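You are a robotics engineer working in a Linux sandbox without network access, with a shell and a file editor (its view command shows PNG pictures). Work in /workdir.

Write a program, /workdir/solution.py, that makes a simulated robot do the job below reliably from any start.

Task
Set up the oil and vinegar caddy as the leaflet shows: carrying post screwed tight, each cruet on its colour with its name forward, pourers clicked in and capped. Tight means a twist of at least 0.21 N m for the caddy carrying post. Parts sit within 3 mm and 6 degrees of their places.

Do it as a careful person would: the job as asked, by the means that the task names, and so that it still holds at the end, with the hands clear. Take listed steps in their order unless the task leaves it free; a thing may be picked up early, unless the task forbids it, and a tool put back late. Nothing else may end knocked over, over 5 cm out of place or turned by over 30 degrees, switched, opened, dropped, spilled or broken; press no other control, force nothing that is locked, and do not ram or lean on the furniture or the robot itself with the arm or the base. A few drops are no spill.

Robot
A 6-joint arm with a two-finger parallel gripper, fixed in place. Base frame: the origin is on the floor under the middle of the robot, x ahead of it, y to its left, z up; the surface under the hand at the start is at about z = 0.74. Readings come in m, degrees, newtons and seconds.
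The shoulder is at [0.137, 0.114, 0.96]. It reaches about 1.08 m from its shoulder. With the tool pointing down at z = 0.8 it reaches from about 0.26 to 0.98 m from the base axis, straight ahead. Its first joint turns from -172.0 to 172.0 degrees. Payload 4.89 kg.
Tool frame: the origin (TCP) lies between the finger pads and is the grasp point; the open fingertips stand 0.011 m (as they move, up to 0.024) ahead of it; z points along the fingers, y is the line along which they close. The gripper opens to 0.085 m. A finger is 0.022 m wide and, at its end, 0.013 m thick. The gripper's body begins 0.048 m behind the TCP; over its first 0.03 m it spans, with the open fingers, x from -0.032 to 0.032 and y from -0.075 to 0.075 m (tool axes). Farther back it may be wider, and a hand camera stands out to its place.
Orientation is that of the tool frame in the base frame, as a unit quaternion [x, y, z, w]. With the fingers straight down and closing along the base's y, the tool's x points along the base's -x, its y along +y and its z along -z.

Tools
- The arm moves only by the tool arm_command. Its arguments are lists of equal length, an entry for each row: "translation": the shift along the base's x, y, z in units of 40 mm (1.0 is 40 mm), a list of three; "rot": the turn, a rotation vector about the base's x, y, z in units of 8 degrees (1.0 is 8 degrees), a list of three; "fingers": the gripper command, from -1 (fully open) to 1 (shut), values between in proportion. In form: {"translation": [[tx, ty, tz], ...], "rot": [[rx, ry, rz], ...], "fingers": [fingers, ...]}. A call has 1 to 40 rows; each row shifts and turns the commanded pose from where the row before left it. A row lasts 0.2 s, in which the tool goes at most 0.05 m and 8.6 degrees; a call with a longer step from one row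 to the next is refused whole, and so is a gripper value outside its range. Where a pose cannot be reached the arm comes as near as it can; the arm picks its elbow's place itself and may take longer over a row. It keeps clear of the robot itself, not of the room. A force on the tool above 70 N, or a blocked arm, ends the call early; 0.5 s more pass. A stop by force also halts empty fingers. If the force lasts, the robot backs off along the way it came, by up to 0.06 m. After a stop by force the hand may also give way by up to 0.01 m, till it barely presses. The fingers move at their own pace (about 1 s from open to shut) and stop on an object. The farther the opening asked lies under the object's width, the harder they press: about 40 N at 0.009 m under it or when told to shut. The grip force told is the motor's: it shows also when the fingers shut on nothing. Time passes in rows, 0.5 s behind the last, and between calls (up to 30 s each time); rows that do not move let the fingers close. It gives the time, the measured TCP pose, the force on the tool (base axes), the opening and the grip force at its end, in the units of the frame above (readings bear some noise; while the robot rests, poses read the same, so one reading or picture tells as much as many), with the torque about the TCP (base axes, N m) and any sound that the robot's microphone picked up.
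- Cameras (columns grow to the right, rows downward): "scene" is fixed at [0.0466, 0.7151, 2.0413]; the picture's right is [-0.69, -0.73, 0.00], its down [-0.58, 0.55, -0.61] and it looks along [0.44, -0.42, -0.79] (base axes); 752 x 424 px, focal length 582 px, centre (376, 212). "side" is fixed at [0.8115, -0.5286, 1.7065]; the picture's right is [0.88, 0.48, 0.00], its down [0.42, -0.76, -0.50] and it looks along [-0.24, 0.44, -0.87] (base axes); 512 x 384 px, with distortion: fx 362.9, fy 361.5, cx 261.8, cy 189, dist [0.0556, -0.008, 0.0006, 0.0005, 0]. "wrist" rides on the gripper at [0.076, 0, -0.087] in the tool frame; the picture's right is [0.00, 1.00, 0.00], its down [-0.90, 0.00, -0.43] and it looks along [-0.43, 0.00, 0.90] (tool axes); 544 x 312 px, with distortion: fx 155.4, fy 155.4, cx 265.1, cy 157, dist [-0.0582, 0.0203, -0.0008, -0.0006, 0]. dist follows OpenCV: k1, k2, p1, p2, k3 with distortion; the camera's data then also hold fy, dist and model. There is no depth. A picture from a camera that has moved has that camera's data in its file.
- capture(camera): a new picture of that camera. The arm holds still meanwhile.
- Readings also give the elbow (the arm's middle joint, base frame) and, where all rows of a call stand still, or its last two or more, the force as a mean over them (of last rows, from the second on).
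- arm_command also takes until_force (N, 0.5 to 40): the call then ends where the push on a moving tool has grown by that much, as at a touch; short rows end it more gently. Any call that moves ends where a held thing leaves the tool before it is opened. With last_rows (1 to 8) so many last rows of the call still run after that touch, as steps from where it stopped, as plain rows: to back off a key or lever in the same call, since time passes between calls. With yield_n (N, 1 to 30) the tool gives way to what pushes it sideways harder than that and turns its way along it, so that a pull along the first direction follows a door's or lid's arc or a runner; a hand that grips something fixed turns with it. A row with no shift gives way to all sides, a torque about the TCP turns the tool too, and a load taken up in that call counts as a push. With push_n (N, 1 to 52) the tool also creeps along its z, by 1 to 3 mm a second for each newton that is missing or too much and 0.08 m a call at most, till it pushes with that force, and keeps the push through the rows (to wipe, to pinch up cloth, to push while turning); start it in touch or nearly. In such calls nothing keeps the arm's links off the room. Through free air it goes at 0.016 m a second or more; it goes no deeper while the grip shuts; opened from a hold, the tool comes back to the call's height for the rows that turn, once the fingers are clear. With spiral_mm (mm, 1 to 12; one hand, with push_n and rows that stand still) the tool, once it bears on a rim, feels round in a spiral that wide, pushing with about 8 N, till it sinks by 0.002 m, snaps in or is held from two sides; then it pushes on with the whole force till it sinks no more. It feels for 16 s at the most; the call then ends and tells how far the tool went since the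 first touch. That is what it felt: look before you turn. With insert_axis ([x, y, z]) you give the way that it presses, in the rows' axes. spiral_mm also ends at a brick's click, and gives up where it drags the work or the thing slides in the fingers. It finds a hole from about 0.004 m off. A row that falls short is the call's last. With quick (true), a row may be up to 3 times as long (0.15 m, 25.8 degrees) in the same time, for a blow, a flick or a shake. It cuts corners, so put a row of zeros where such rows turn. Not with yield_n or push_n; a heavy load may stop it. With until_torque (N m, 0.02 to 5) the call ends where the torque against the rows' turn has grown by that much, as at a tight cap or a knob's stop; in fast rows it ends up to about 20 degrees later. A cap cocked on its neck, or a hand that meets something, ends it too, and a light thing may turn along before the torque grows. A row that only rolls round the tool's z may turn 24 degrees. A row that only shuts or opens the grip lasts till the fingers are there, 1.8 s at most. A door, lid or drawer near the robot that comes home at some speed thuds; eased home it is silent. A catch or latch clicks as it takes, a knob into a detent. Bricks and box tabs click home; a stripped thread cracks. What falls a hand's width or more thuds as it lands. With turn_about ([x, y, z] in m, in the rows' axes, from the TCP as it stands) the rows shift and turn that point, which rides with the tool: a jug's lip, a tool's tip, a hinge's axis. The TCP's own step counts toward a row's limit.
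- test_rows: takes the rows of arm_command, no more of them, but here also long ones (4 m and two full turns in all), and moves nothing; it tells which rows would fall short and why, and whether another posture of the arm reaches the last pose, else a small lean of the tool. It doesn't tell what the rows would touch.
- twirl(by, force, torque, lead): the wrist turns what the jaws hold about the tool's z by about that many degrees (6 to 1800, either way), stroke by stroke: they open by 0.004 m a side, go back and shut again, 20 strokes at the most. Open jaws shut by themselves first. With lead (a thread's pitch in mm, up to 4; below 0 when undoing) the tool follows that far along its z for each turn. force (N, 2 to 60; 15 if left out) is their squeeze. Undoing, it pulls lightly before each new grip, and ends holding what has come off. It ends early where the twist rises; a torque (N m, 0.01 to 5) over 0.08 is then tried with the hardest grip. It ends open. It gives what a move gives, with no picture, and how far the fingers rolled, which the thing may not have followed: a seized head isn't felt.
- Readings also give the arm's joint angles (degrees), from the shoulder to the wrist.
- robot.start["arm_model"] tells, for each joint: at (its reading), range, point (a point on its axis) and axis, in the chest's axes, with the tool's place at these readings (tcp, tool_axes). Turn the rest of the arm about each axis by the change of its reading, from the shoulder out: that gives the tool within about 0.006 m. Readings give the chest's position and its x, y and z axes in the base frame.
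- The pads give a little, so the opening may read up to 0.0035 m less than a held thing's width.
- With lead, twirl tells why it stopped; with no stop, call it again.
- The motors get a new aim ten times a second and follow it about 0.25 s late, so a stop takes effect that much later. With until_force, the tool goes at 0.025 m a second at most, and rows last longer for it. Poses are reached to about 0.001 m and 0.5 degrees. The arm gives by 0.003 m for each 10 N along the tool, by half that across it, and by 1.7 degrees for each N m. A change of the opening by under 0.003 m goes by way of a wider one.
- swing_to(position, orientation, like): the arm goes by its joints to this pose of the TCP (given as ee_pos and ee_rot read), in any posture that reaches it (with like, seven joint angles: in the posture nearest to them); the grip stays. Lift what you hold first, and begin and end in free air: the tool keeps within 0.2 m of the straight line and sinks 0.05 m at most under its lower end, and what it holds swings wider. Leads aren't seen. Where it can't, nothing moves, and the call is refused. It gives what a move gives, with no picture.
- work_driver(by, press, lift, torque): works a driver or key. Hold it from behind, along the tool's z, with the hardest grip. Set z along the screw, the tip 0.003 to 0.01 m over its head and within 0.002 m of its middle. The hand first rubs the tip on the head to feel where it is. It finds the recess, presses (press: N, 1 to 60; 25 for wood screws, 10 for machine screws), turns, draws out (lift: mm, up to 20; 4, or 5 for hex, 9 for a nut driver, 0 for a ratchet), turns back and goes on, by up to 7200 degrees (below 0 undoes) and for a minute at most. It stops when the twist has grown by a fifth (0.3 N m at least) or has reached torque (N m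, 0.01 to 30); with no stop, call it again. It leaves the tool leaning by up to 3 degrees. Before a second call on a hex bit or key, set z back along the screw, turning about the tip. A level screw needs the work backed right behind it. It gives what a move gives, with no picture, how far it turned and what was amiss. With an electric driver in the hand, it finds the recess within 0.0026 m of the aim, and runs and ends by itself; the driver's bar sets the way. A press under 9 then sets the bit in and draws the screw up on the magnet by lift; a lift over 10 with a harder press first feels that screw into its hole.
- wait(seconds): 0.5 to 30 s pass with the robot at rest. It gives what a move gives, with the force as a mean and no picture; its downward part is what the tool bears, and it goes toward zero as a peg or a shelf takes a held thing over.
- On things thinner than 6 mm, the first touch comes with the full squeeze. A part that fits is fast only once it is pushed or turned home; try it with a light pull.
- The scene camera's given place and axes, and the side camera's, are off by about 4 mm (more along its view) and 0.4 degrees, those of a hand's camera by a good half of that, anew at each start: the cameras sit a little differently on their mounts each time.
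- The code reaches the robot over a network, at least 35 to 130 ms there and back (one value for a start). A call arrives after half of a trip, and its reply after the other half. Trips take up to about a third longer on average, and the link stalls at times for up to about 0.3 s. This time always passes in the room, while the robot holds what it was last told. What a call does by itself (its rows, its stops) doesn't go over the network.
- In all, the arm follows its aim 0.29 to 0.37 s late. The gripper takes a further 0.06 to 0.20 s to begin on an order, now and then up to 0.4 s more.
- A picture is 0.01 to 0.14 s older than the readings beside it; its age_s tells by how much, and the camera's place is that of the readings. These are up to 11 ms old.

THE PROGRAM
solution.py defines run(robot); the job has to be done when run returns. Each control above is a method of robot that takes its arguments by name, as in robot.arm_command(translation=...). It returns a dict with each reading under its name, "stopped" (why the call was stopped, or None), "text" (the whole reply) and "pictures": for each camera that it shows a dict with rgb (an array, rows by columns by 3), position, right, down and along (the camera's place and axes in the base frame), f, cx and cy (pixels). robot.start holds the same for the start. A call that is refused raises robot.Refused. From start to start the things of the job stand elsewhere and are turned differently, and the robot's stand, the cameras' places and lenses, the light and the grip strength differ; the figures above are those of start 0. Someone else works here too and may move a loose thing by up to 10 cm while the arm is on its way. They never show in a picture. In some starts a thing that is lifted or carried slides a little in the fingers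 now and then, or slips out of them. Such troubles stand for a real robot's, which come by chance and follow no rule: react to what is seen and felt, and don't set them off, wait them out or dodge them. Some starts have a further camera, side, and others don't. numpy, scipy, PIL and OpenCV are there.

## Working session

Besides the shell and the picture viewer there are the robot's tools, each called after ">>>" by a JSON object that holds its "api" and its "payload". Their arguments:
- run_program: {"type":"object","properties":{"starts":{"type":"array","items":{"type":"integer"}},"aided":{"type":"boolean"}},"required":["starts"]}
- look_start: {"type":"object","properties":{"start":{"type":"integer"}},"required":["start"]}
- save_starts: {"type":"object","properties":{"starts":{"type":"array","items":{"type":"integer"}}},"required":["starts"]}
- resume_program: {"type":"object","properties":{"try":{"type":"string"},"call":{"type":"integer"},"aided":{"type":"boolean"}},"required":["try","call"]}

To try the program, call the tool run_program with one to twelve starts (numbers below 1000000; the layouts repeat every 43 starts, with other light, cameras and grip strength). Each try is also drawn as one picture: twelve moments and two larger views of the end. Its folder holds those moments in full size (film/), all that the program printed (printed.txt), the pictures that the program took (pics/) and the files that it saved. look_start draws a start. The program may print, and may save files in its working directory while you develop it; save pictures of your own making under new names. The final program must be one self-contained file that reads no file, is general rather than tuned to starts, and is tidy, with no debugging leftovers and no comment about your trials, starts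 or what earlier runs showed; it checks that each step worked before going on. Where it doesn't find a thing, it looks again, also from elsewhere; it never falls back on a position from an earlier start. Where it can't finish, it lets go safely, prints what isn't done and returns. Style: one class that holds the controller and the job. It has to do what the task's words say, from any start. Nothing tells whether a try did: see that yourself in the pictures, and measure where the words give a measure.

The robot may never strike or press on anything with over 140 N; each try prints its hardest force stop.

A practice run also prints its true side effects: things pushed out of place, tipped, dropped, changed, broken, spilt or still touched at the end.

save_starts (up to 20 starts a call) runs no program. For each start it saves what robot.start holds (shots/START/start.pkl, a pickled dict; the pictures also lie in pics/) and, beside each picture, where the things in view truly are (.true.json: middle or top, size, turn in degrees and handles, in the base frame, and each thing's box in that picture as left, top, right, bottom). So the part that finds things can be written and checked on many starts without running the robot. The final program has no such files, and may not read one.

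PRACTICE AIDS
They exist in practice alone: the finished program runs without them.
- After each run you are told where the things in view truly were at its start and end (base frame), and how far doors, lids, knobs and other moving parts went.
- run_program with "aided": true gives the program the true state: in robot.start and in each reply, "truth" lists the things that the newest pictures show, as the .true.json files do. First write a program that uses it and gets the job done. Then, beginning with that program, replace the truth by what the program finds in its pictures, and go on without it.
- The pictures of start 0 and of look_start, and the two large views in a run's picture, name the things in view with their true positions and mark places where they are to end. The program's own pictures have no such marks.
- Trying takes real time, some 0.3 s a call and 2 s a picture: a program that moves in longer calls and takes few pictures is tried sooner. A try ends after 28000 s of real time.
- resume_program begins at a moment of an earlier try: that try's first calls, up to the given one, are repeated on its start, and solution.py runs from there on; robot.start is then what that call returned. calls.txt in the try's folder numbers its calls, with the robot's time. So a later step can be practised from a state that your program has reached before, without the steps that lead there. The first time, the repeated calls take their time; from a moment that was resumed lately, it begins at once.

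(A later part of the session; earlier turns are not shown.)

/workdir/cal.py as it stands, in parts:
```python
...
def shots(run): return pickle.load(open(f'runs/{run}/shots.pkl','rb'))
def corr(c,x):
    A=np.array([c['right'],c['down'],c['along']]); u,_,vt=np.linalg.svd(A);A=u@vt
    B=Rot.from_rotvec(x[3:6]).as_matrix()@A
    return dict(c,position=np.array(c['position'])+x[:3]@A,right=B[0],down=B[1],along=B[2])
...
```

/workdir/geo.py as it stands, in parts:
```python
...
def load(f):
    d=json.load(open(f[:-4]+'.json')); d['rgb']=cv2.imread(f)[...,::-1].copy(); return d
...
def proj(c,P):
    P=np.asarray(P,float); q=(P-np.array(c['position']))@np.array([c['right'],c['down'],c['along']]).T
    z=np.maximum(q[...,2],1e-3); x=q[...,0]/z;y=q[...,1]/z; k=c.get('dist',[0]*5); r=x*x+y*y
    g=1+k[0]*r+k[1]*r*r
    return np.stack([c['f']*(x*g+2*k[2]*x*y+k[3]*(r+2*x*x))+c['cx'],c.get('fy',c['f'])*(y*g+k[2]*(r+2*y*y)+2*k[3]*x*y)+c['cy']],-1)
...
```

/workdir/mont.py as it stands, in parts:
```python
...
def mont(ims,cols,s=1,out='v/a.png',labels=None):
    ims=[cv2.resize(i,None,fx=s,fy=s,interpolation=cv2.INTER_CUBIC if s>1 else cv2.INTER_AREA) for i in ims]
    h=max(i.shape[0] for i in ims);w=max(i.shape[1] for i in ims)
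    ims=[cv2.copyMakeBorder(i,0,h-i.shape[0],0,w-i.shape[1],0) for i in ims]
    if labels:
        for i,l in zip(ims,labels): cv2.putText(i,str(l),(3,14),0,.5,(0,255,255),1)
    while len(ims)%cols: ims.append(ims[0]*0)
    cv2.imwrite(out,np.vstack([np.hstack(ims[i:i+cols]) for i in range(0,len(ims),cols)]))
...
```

View /workdir/v/a.png

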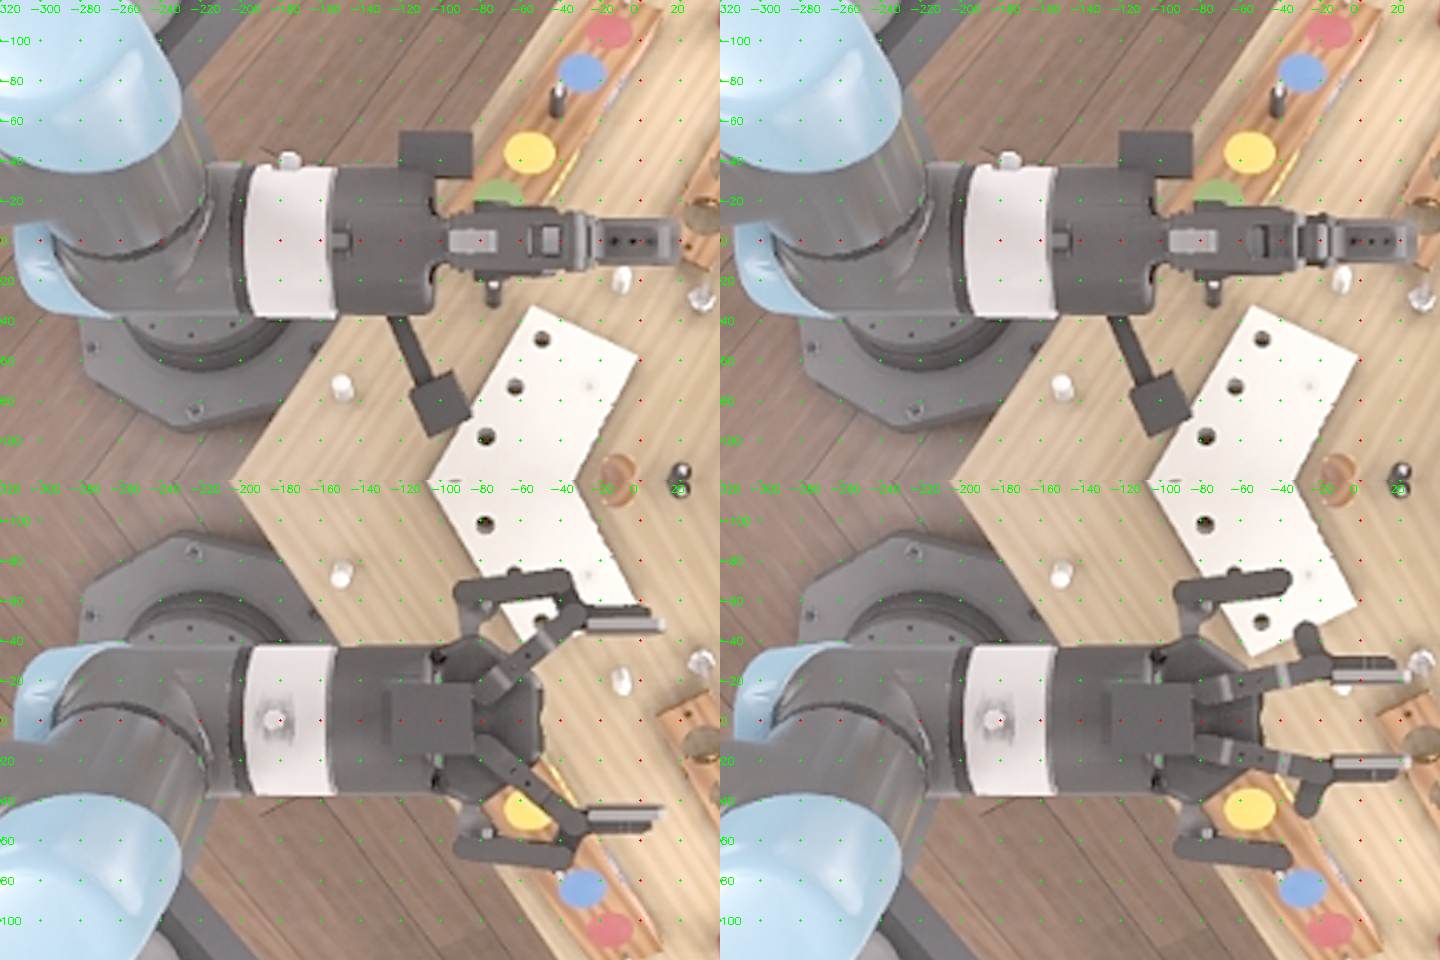

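```bash
cd /workdir && ls && cat lib.py && cat geo.py && cat cal.py && cat tr.py && cat mont.py && cat ex.py && cat lg.sh
```

```text
__pycache__
cal.py
cal6.pkl
crop.py
ex.py
geo.py
lg.sh
lib.py
mont.py
pics
runs
shots
solution.py
start0
t2.py
t3.py
t4.py
t5.py
t6.py
t7.py
tr.py
v
import numpy as np, time, pickle
from scipy.spatial.transform import Rotation as Rot
D=Rot.from_quat([0,1,0,0])
def ori(yaw,pitch=0): return Rot.from_euler('z',yaw,degrees=True)*Rot.from_euler('y',-pitch,degrees=True)*D
CAM=np.array([.076,0,-.087])
class Arm:
    def __init__(s,robot):
        s.rb=robot; s.r=robot.start; s.f=-1 if s.r['finger_force']<5 else 1; s.sync(); s.log=open('log.txt','w'); s.shots=[]
    def P(s,*a): print(*a,file=s.log,flush=True)
    def pose(s): return np.array(s.r['ee_pos']),Rot.from_quat(s.r['ee_rot'])
    def sync(s): s.p,s.R=s.pose()
    def show(s,tag):
        r=s.r;p,R=s.pose()
        extra=[l for l in r['text'].split('\n') if l.split(':')[0] not in('time','ee_pos','ee_rot','force','wrist_torque','gripper_width','finger_force','joint angles','elbow','chest position','chest axes',"joints allow a turn about the tool's z of",'truth')]
        s.P(tag,'t',r['time'],r['ee_pos'],'e',np.round((p-s.p)*1000,1),np.round((R*s.R.inv()).as_rotvec(degrees=True),2),'F',r['force'],'T',r['wrist_torque'],'w',r['gripper_width'],r['finger_force'],' | '.join(l.split('; the commanded')[0] for l in extra)[:500])
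    def move(s,p=None,R=None,f=None,v=.035,w=7,rest=1,tag='move',**kw):
        p=s.p if p is None else np.array(p,float); R=s.R if R is None else R
        if f is not None: s.f=f
        d=p-s.p; o=(R*s.R.inv()).as_rotvec(degrees=True)
        n=min(int(max(np.linalg.norm(d)/v,np.linalg.norm(o)/w))+1,40-rest)
        s.r=s.rb.arm_command(translation=[list(d/n/.04)]*n+[[0,0,0]]*rest,rot=[list(o/n/8)]*n+[[0,0,0]]*rest,fingers=[s.f]*(n+rest),**kw)
        s.p,s.R=p,R; s.show(tag)
        if s.r['stopped'] or 'push_n' in kw or 'yield_n' in kw: s.sync()
        return s.r
    def by(s,d,**kw): return s.move(s.p+np.array(d),**kw)
    def fix(s,p,n=2):
        for i in range(n):
            e=np.array(p)-s.pose()[0]
            if np.linalg.norm(e)<.0002: break
            s.by(e,tag='fix')
    def grip(s,width): return s.move(f=float(np.clip(1-2*width/.085,-1,1)),tag='grip',rest=1)
    def wait(s,t=.5): s.r=s.rb.wait(seconds=t); s.show('wait'); return s.r
    def call(s,name,**kw): s.r=getattr(s.rb,name)(**kw); s.show(name); s.sync(); return s.r
    def shot(s,tag='',cam='wrist'):
        r=s.rb.capture(camera=cam); c=dict(r['pictures'][cam]); c['tag']=tag; c['ee_pos']=s.r['ee_pos']; c['ee_rot']=s.r['ee_rot']; c['truth']=r.get('truth'); c['w']=s.r['gripper_width']
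        s.shots.append(c); pickle.dump(s.shots,open('shots.pkl','wb')); return r
    def cam_at(s,c,yaw,pitch,**kw):
        R=ori(yaw,pitch); return s.move(np.array(c)-R.apply(CAM),R,**kw)
import numpy as np,cv2,json
def load(f):
    d=json.load(open(f[:-4]+'.json')); d['rgb']=cv2.imread(f)[...,::-1].copy(); return d
def ray(c,uv):
    K=np.array([[c['f'],0,c['cx']],[0,c.get('fy',c['f']),c['cy']],[0,0,1.]])
    n=cv2.undistortPointsIter(np.array(uv,float).reshape(-1,1,2),K,np.array(c.get('dist',[0]*5),float),None,None,(3,50,1e-9)).reshape(-1,2)
    d=np.c_[n,np.ones(len(n))]@np.array([c['right'],c['down'],c['along']])
    return d/np.linalg.norm(d,axis=1,keepdims=True)
def onz(c,uv,z):
    d=ray(c,uv);p=np.array(c['position']);return p+d*((z-p[2])/d[:,2])[:,None]
def tri(obs):
    A=np.zeros((3,3));b=np.zeros(3)
    for c,uv in obs:
        d=ray(c,uv)[0];M=np.eye(3)-np.outer(d,d);A+=M;b+=M@np.array(c['position'])
    return np.linalg.solve(A,b)
def proj(c,P):
    P=np.asarray(P,float); q=(P-np.array(c['position']))@np.array([c['right'],c['down'],c['along']]).T
    z=np.maximum(q[...,2],1e-3); x=q[...,0]/z;y=q[...,1]/z; k=c.get('dist',[0]*5); r=x*x+y*y
    g=1+k[0]*r+k[1]*r*r
    return np.stack([c['f']*(x*g+2*k[2]*x*y+k[3]*(r+2*x*x))+c['cx'],c.get('fy',c['f'])*(y*g+k[2]*(r+2*y*y)+2*k[3]*x*y)+c['cy']],-1)
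def samp(c,P,im=None):
    uv=proj(c,P).astype(np.float32); return cv2.remap(c['rgb'] if im is None else im,uv[...,0],uv[...,1],cv2.INTER_CUBIC)
from geo import *
import pickle
from scipy.optimize import least_squares
from scipy.spatial.transform import Rotation as Rot
def shots(run): return pickle.load(open(f'runs/{run}/shots.pkl','rb'))
def corr(c,x):
    A=np.array([c['right'],c['down'],c['along']]); u,_,vt=np.linalg.svd(A);A=u@vt
    B=Rot.from_rotvec(x[3:6]).as_matrix()@A
    return dict(c,position=np.array(c['position'])+x[:3]@A,right=B[0],down=B[1],along=B[2])
def edges(c,ctr,r):
    th=np.linspace(0,2*np.pi,48,endpoint=False); rr=np.linspace(-.007,.007,29)
    P=ctr+(r+rr)[None,:,None]*np.stack([np.cos(th),np.sin(th),0*th],-1)[:,None]
    uv=proj(c,P); ok=(uv[...,1].max(1)<172)&(uv[...,1].min(1)>3)&(uv[...,0].min(1)>3)&(uv[...,0].max(1)<540)
    I=samp(c,P,c['rgb'].astype(np.float32)); a=I[:,:3].mean(1);b=I[:,-3:].mean(1); d=a-b
    t=((I-b[:,None])*d[:,None]).sum(-1)/((d*d).sum(-1)[:,None]+1e-6)
    ok&=np.linalg.norm(d,axis=1)>30; out=[]
    for i in np.where(ok)[0]:
        k=np.where((t[i,:-1]>=.5)&(t[i,1:]<.5))[0]
        if len(k)==1:
            k=k[0]; f=(t[i,k]-.5)/(t[i,k]-t[i,k+1]); out.append(uv[i,k]*(1-f)+uv[i,k+1]*f)
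    return np.array(out).reshape(-1,2)
def calibrate(S,free=False):
    b=[t for t in S[0]['truth'] if 'base' in t['name']][0]
    C=[c for c in S if c['tag'] in ('cal','A','B')]
    x=np.r_[np.zeros(6),b['centre'][:2],.762,np.radians(b["yaw"]),.059,.125,0,[.0255]*4]; x0=x.copy()
    def ctr(x,k):
        s=[-x[11],-x[10],x[10],x[11]][k]; return x[6:9]+s*np.array([np.cos(x[9]),np.sin(x[9]),0])
    for it in range(4):
        O=[(c,k,edges(corr(c,x),ctr(x,k),x[13+k])) for c in C for k in range(4)]; O=[o for o in O if len(o[2])>10]
        def res(x):
            return np.concatenate([(np.linalg.norm(onz(corr(c,x),uv,x[8])-ctr(x,k),axis=1)-x[13+k])*1000 for c,k,uv in O]+[x[12:13],x[:3]*50,x[3:6]*30])
        s=least_squares(res,x,loss='cauchy',f_scale=.3,x_scale=1e-3); x=s.x
    return x,x0,s
if __name__=='__main__':
  np.set_printoptions(precision=2,suppress=True,linewidth=200)
  X={}
  for n in (0,2,5,9,12,16):
    S=shots(f'006_start{n}'); x,x0,s=calibrate(S); X[n]=x
    print(n,x[:3]*1000,np.degrees(x[3:6]),'base',(x[6:8]-x0[6:8])*1000,round(x[8]*1000,2),round(np.degrees(x[9]-x0[9]),2),x[10:]*1000,'mad',round(np.median(abs(s.fun)),3),len(s.fun))
  pickle.dump(X,open('cal6.pkl','wb'))
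import json,glob,pickle,numpy as np
def truth(s):
    out={}
    for f in glob.glob(f'shots/{s}/pics/*.true.json'):
        for t in json.load(open(f))['things']:
            out[(t['name'],tuple(t['centre']))]=t
    return sorted(out.values(),key=lambda t:t['name'])
if __name__=='__main__':
  for s in range(32):
    d=pickle.load(open(f'shots/{s}/start.pkl','rb'))
    T=truth(s)
    g=lambda n:[t for t in T if n in t['name']]
    b=g('base')[0]; r=g('rail')[0]
    print(s,len(T),d['ee_pos'],'base',b['centre'],b['yaw'],b['size'],'rail',r['centre'],r['yaw'],r['size'],'chest',d['chest position'][2], [ (c[0],p['rgb'].shape[:2],p['f']) for c,p in d['pictures'].items()])
  import collections
  S=collections.defaultdict(list)
  for s in range(32):
    for t in truth(s): S[(t['name'],tuple(t['size']),t['tilt'])].append(t['centre'])
  for k,v in S.items(): print(k,len(v),np.min(v,0),np.max(v,0))
import sys,cv2,numpy as np
def mont(ims,cols,s=1,out='v/a.png',labels=None):
    ims=[cv2.resize(i,None,fx=s,fy=s,interpolation=cv2.INTER_CUBIC if s>1 else cv2.INTER_AREA) for i in ims]
    h=max(i.shape[0] for i in ims);w=max(i.shape[1] for i in ims)
    ims=[cv2.copyMakeBorder(i,0,h-i.shape[0],0,w-i.shape[1],0) for i in ims]
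    if labels:
        for i,l in zip(ims,labels): cv2.putText(i,str(l),(3,14),0,.5,(0,255,255),1)
    while len(ims)%cols: ims.append(ims[0]*0)
    cv2.imwrite(out,np.vstack([np.hstack(ims[i:i+cols]) for i in range(0,len(ims),cols)]))
if __name__=='__main__':
    cols=int(sys.argv[1]);s=float(sys.argv[2]);box=sys.argv[3]
    ims=[cv2.imread(f) for f in sys.argv[4:]]
    if box!='-':
        x0,y0,x1,y1=map(int,box.split(','));ims=[i[y0:y1,x0:x1] for i in ims]
    mont(ims,cols,s,labels=[f.split('/')[-1][:-4] for f in sys.argv[4:]])
from lib import *
OFF=np.array([-.0007,.0002])
class Ex(Arm):
    def truth(s,name=None):
        T=s.rb.capture(camera='scene').get('truth')
        return T if name is None else [t for t in T if name in t['name']]
    def tell(s,*names):
        for t in s.truth():
            if any(n in t['name'] for n in names): s.P('   ',t['name'],t['centre'],t['yaw'],t['tilt'],t['foot_top_z'])
    def base(s):
        b=s.truth('base')[0]; y=np.radians(b['yaw']+.4); return np.array(b['centre'][:2])+OFF,np.array([np.cos(y),np.sin(y)]),b['yaw']+.4
    def over(s,xy,yaw,z=.97,f=None):
        if s.p[2]<z: s.move([*s.p[:2],z],rest=0,tag='up')
        s.move([*xy,z],ori(yaw),rest=0,f=f,tag='over')
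    def creep(s,p,**kw):
        s.move(np.array(p)+[0,0,.008],rest=0,tag='near'); s.move(p,v=.002,rest=0,tag='creep',**kw)
    def pick(s,xy,z,yaw,w,top=.97):
        xy=np.array(xy[:2])+OFF
        s.over(xy,yaw,top,f=max(-1,1-2*(w+.016)/.085)); s.creep([*xy,z]); s.grip(0); s.wait()
        p,R=s.pose(); d=R.inv().apply(np.r_[xy,.74]-p); d[1]=0; s.d=d; s.P('inhand',d)
    def tcp_for(s,xyz): return np.array(xyz)-s.R.apply(s.d)
    def spiral(s,push,mm=4,rows=3):
        s.r=s.rb.arm_command(translation=[[0,0,0]]*rows,rot=[[0,0,0]]*rows,fingers=[s.f]*rows,push_n=push,spiral_mm=mm); s.show('spiral'); s.sync()
    def push(s,push,rows=3):
        s.r=s.rb.arm_command(translation=[[0,0,0]]*rows,rot=[[0,0,0]]*rows,fingers=[s.f]*rows,push_n=push); s.show('push'); s.sync()
    def foot(s): p,R=s.pose(); return p+R.apply(s.d)
#!/bin/bash
grep -vE '^(up|over|near)' runs/$1/log.txt | sed -E 's/ e \[[^]]*\] \[[^]]*\]//; s/mean force: /mF/; s/ +/ /g' | cut -c1-${2:-330}
```

View /workdir/start0/pics/000_scene.png

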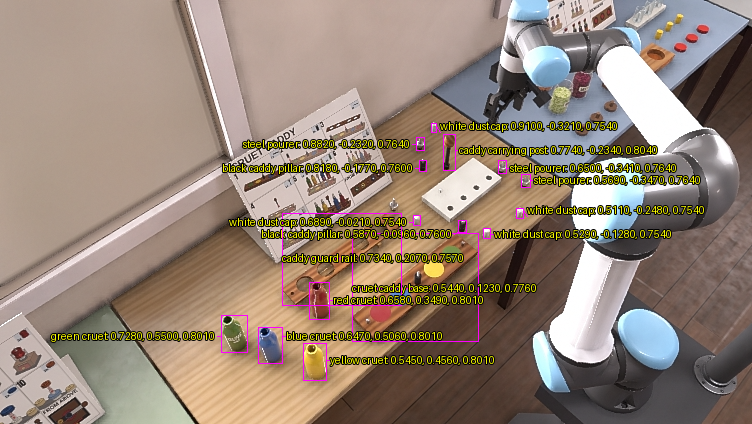

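```bash
cd /workdir && cat > t8.py <<'E'
from cal import *
from mont import mont
S=shots('006_start0')
mont([c['rgb'][...,::-1] for c in S[8:22]][0:14:1],3,1,labels=list(range(8,22)))
print(pickle.load(open('shots/0/start.pkl','rb')).keys())
d=pickle.load(open('shots/0/start.pkl','rb'))
print(d['arm_model']); print(d['text'][:1500]); print({k:v for k,v in d['pictures']['wrist'].items() if k!='rgb'})
E
python t8.py; cat t7.py | head -60
```

```text
dict_keys(['stopped', 'text', 'time', 'ee_pos', 'ee_rot', 'force', 'wrist_torque', 'gripper_width', 'finger_force', 'joint angles', 'elbow', 'chest position', 'chest axes', 'pictures', 'arm_model'])
{'at': [-34.05, 8.86, 0.0, 87.31, 96.17, 90.0, -34.08], 'range': [[-170.0, 170.0], [-95.0, 112.0], [0.0, 0.0], [2.0, 164.0], [-66.0, 273.0], [-170.0, 170.0], [-175.0, 175.0]], 'point': [[0.06, 0.0, 0.0], [0.1373, 0.1143, 0.0], [0.1373, 0.1143, 0.0], [0.1181, -0.0308, 0.4199], [0.441, -0.2491, 0.3778], [0.5121, -0.1439, 0.3778], [0.595, -0.1999, 0.2778]], 'axis': [[0.0, 0.0, 1.0], [0.56, 0.8285, 0.0], [0.0, 0.0, 0.0], [0.56, 0.8285, 0.0], [-0.56, -0.8285, 0.0], [-0.8285, 0.56, -0.0001], [0.0001, -0.0001, -1.0]], 'slides': [False, False, False, False, False, False, False], 'tcp': [0.595, -0.1999, 0.1358], 'tool_axes': [[-1.0, -0.0004, -0.0001], [-0.0004, 1.0, -0.0001], [0.0001, -0.0001, -1.0]]}
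time: 0.0
ee_pos: [0.5953, -0.1995, 1.0958]
ee_rot: [0.0, 1.0, 0.0, 0.0]
force: [-0.1, -0.6, -0.3]
wrist_torque: [0.02, 0.04, -0.01]
gripper_width: 0.085
finger_force: 0.0
joint angles: [-34.1, 8.9, 0.0, 87.3, 96.2, 90.0, -34.1]
elbow: [0.1178, -0.0327, 1.3791]
chest position: [-0.0001, -0.0, 0.9601]
chest axes: [[1.0, 0.0004, 0.0], [-0.0004, 1.0, 0.0], [0.0, 0.0, 1.0]]
{'position': array([ 0.5187, -0.1996,  1.183 ]), 'right': array([-1.1e-03,  1.0e+00,  9.0e-04]), 'down': array([9.028e-01, 5.000e-04, 4.302e-01]), 'along': array([ 0.4302,  0.0013, -0.9028]), 'f': 155.4, 'cx': 265.1, 'cy': 157.0, 'fy': 155.4, 'dist': array([-0.0582,  0.0203, -0.0008, -0.0006,  0.    ]), 'model': 'radial', 'age_s': 0.034}
from cal import *; from mont import mont
S=[s for s in shots('014_start0') if s['rgb'].shape[1]==512]; ims=[]
for i,c in enumerate(S):
    R=Rot.from_quat(c['ee_rot']); k=2; ax=0 if i<2 else 1
    zz=np.arange(-320,40,1/k); ww=np.arange(-120,120,1/k)
    P=np.zeros((len(ww),len(zz),3)); P[...,2]=zz[None]*.001; P[...,ax]=ww[:,None]*.001
    P=P@R.as_matrix().T+c['ee_pos']; im=samp(c,P)[...,::-1].copy(); im=(255*(im/255)**.55).astype(np.uint8)
    for z in range(-320,40,20):
        cv2.putText(im,str(z),(int((z+320)*k)-10,12),0,.35,(0,255,0))
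        for w in range(-120,120,20): cv2.circle(im,(int((z+320)*k),int((w+120)*k)),1,(0,255,0) if w and z else (0,0,255),-1)
    for w in range(-100,120,20): cv2.putText(im,str(w),(0,int((w+120)*k)+4),0,.35,(0,255,0))
    ims.append(im)
mont([ims[0],ims[1],ims[4],ims[5]],2)
```

View /workdir/v/a.png

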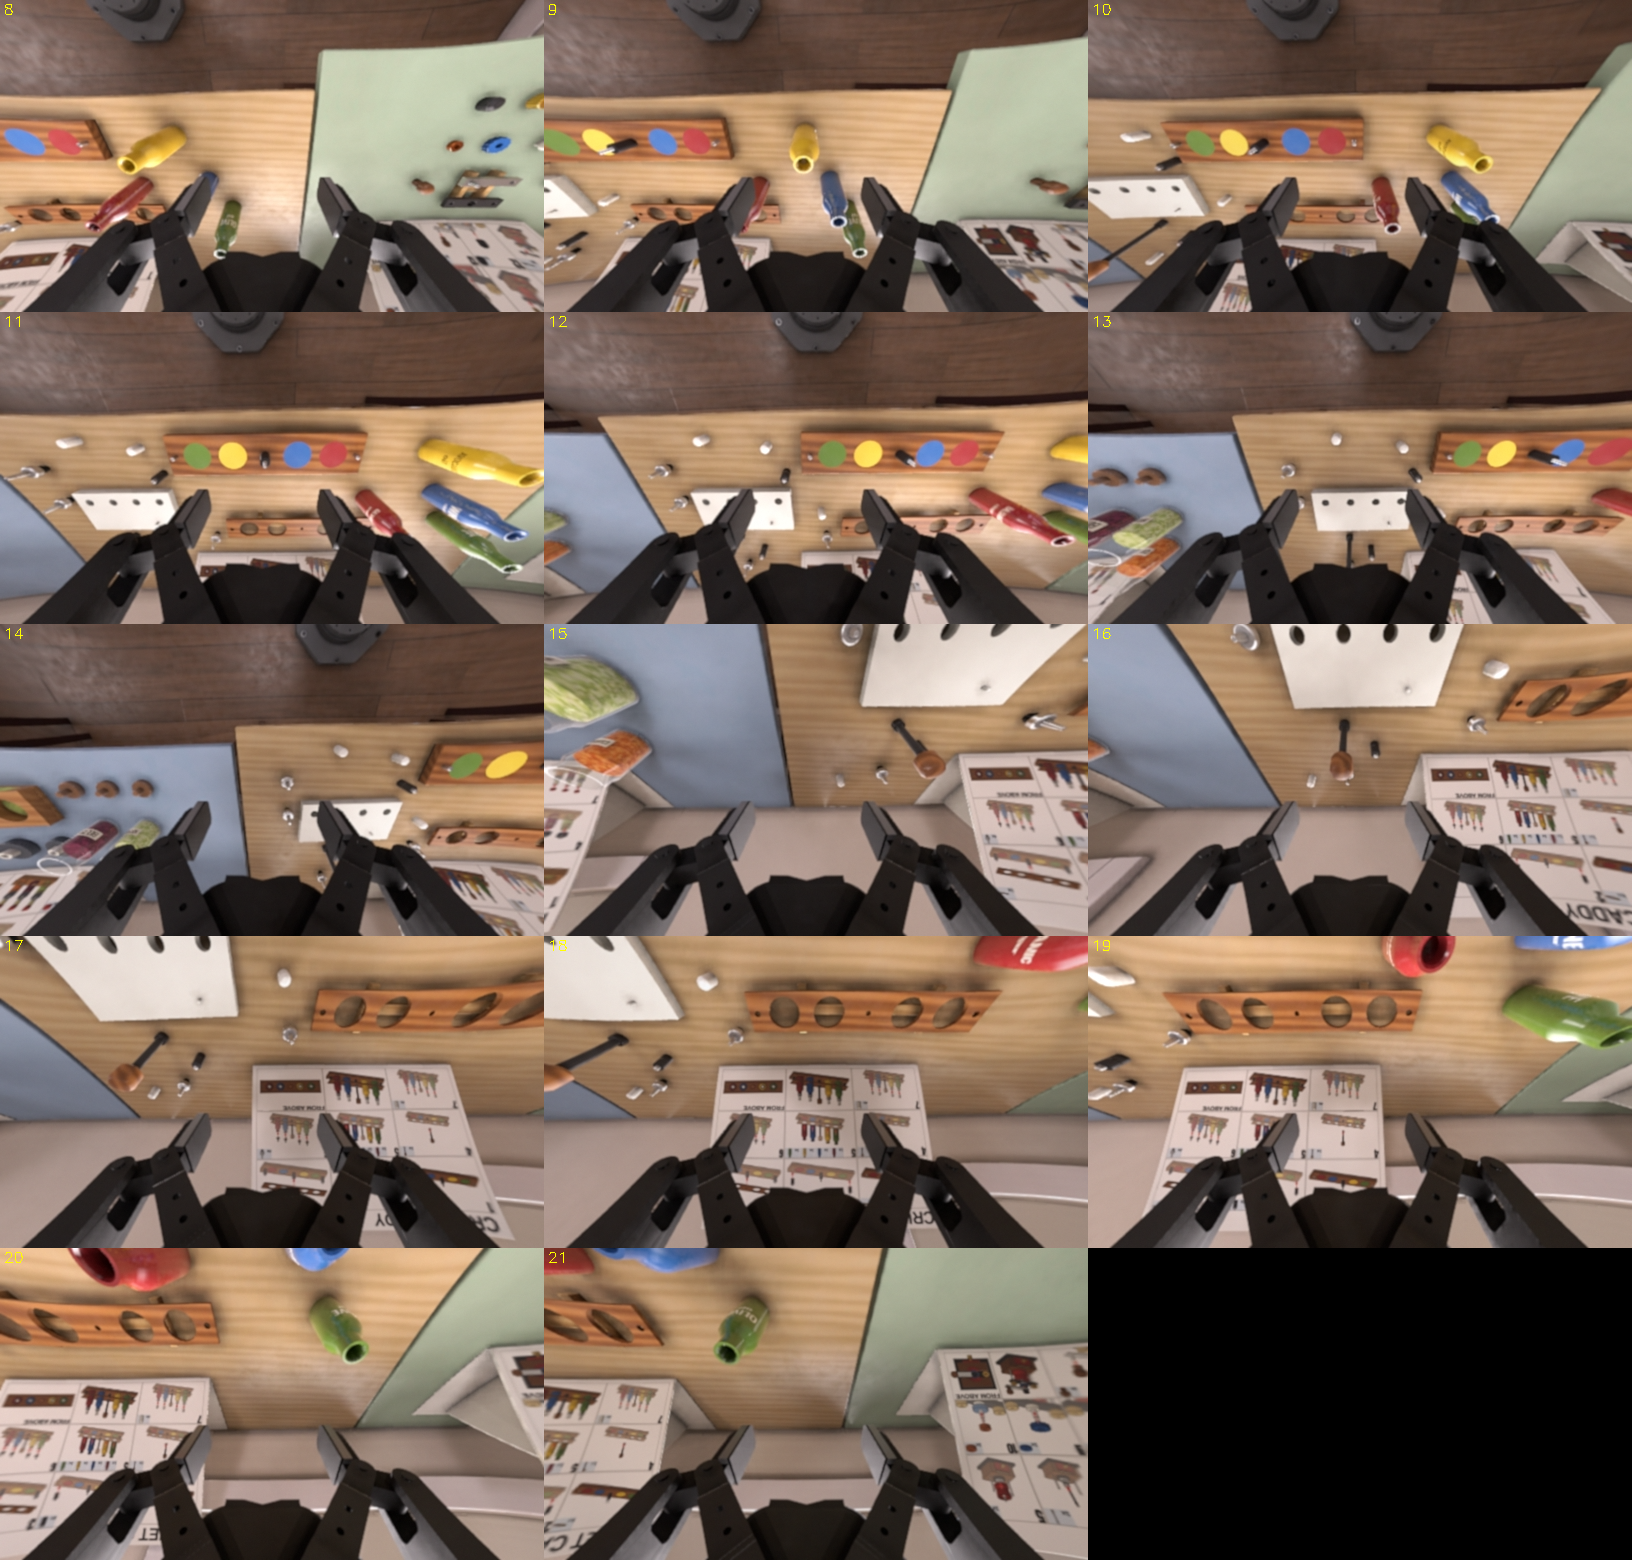

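```bash
cd /workdir && cat > t8.py <<'E'
from cal import *
from mont import mont
X=pickle.load(open('cal6.pkl','rb'))
rows=[]
for n in (0,2,5,9,12,16):
    S=shots(f'006_start{n}'); T={}
    for c in S:
        for t in c['truth'] or []: T[(t['name'],tuple(t['centre']))]=t
    T=sorted(T.values(),key=lambda t:t['name'])
    for kind in ('pillar','pourer','cap','post'):
        ts=sorted([t for t in T if kind in t['name']],key=lambda t:-t['tilt'])[:2 if kind!='post' else 1]
        for t in ts:
            L=[]
            for c in S[8:22]:
                c=corr(c,X[n]); uv=proj(c,np.array(t['centre']))
                d=np.linalg.norm(np.array(t['centre'])-c['position'])
                if 25<uv[0]<519 and 20<uv[1]<170 and d<.45: L.append((d,uv,c))
            L.sort(key=lambda a:a[0])
            for d,uv,c in [L[0],L[min(2,len(L)-1)]]:
                k=56 if kind=='post' else 28
                rows.append(cv2.resize(cv2.getRectSubPix(c['rgb'],(k,k),tuple(map(float,uv)))[...,::-1],(112,112),interpolation=cv2.INTER_CUBIC))
mont(rows,14)
E
python t8.py
```

```text
Traceback (most recent call last):
  File "/workdir/t8.py", line 19, in <module>
    for d,uv,c in [L[0],L[min(2,len(L)-1)]]:
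                   ~^^^
IndexError: list index out of range
```

View /workdir/v/a.png

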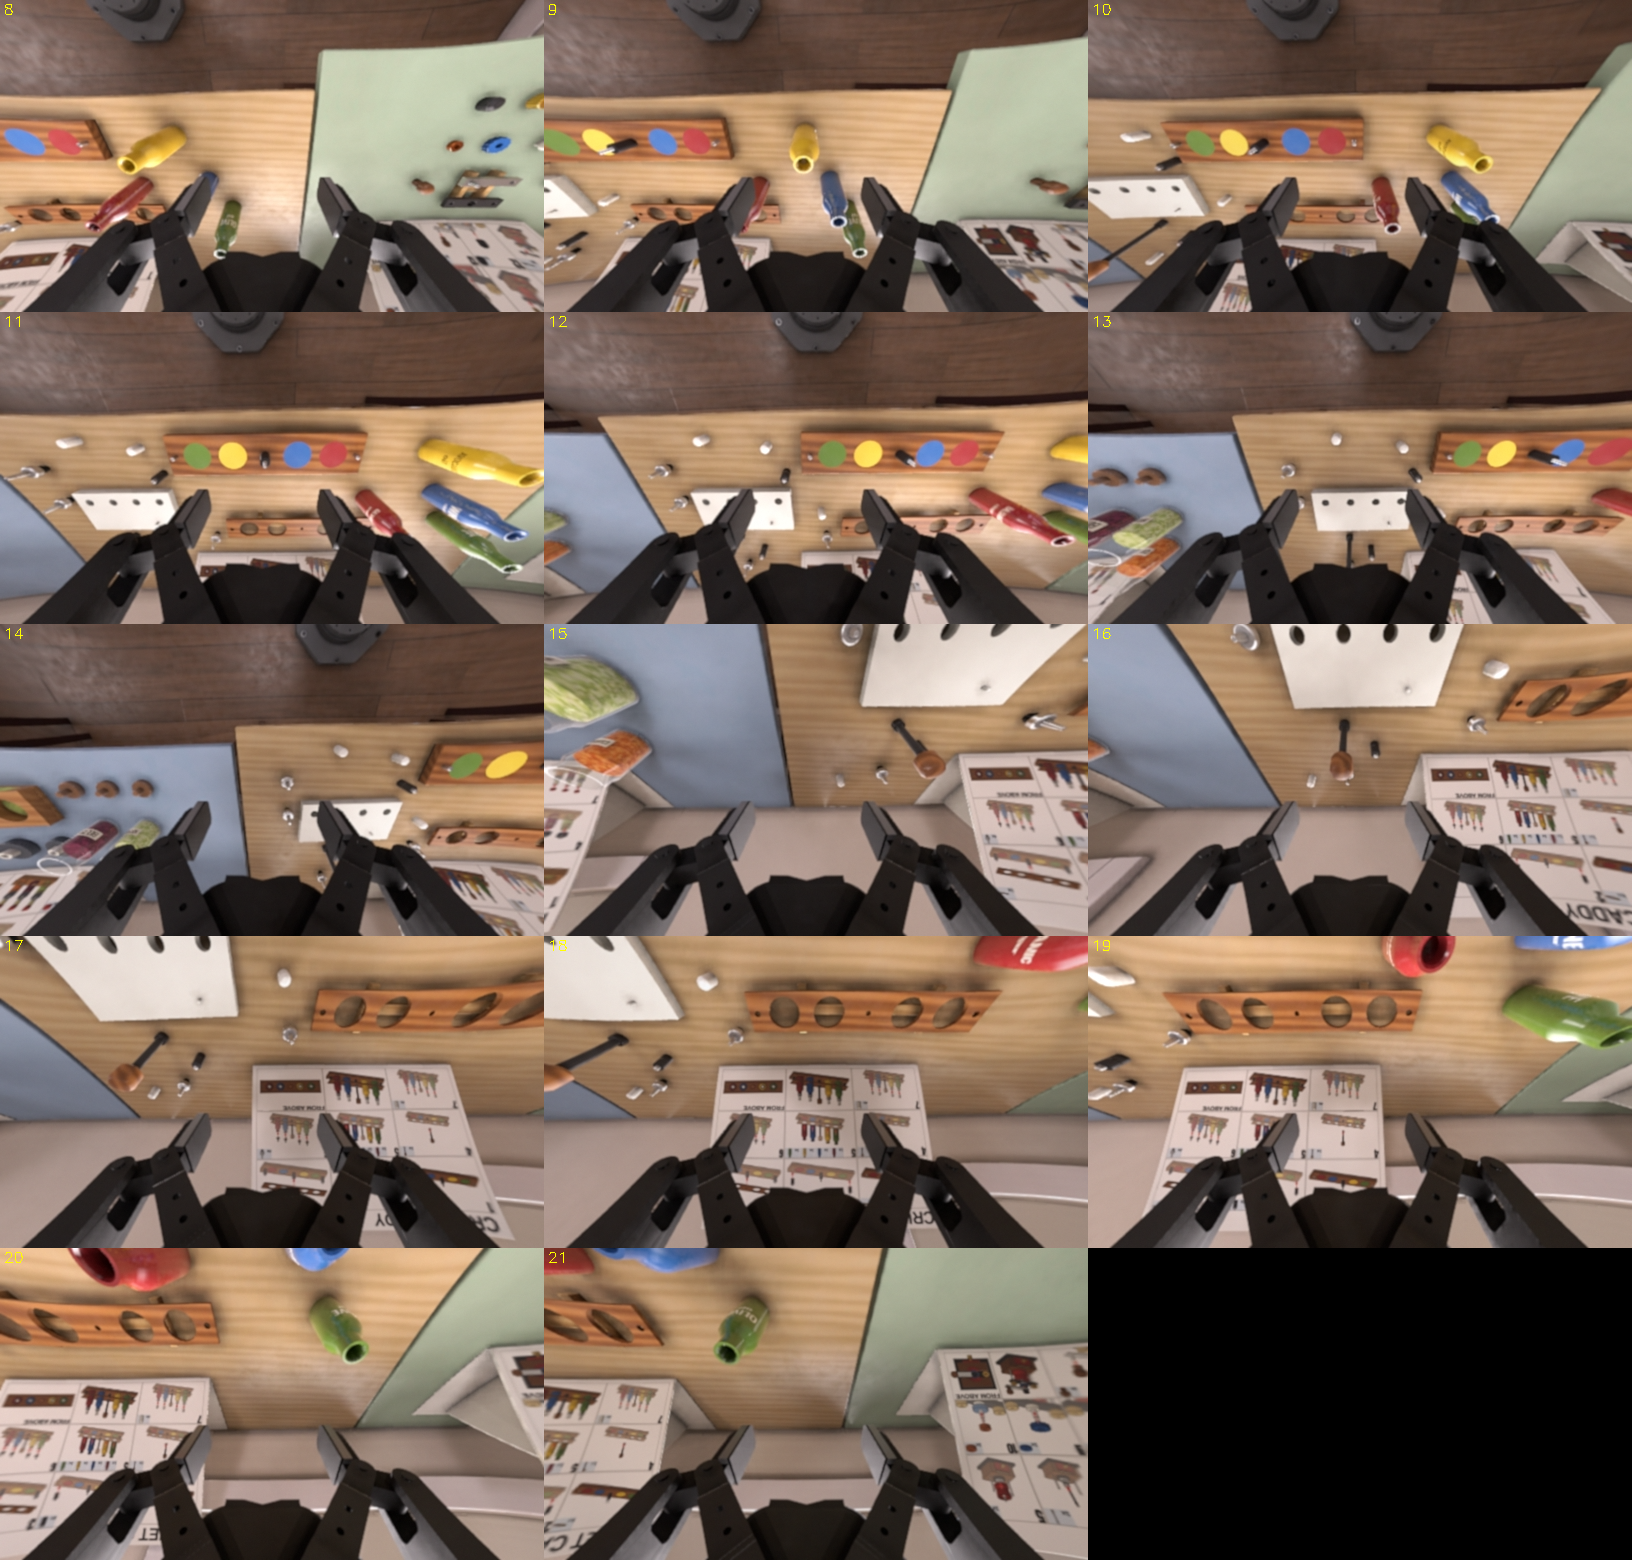

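```bash
cd /workdir && sed -i 's/            L.sort(key=lambda a:a\[0\])/            L.sort(key=lambda a:a[0])\n            if not L: print("none",n,t["name"],t["centre"]); L=[(0,np.array([30.,30]),c)]/' t8.py && rm v/a.png && python t8.py
```

```text
none 2 steel pourer [0.394, -0.493, 0.764]
none 5 white dust cap [0.69, 0.006, 0.754]
none 5 caddy carrying post [0.746, 0.144, 0.763]
```

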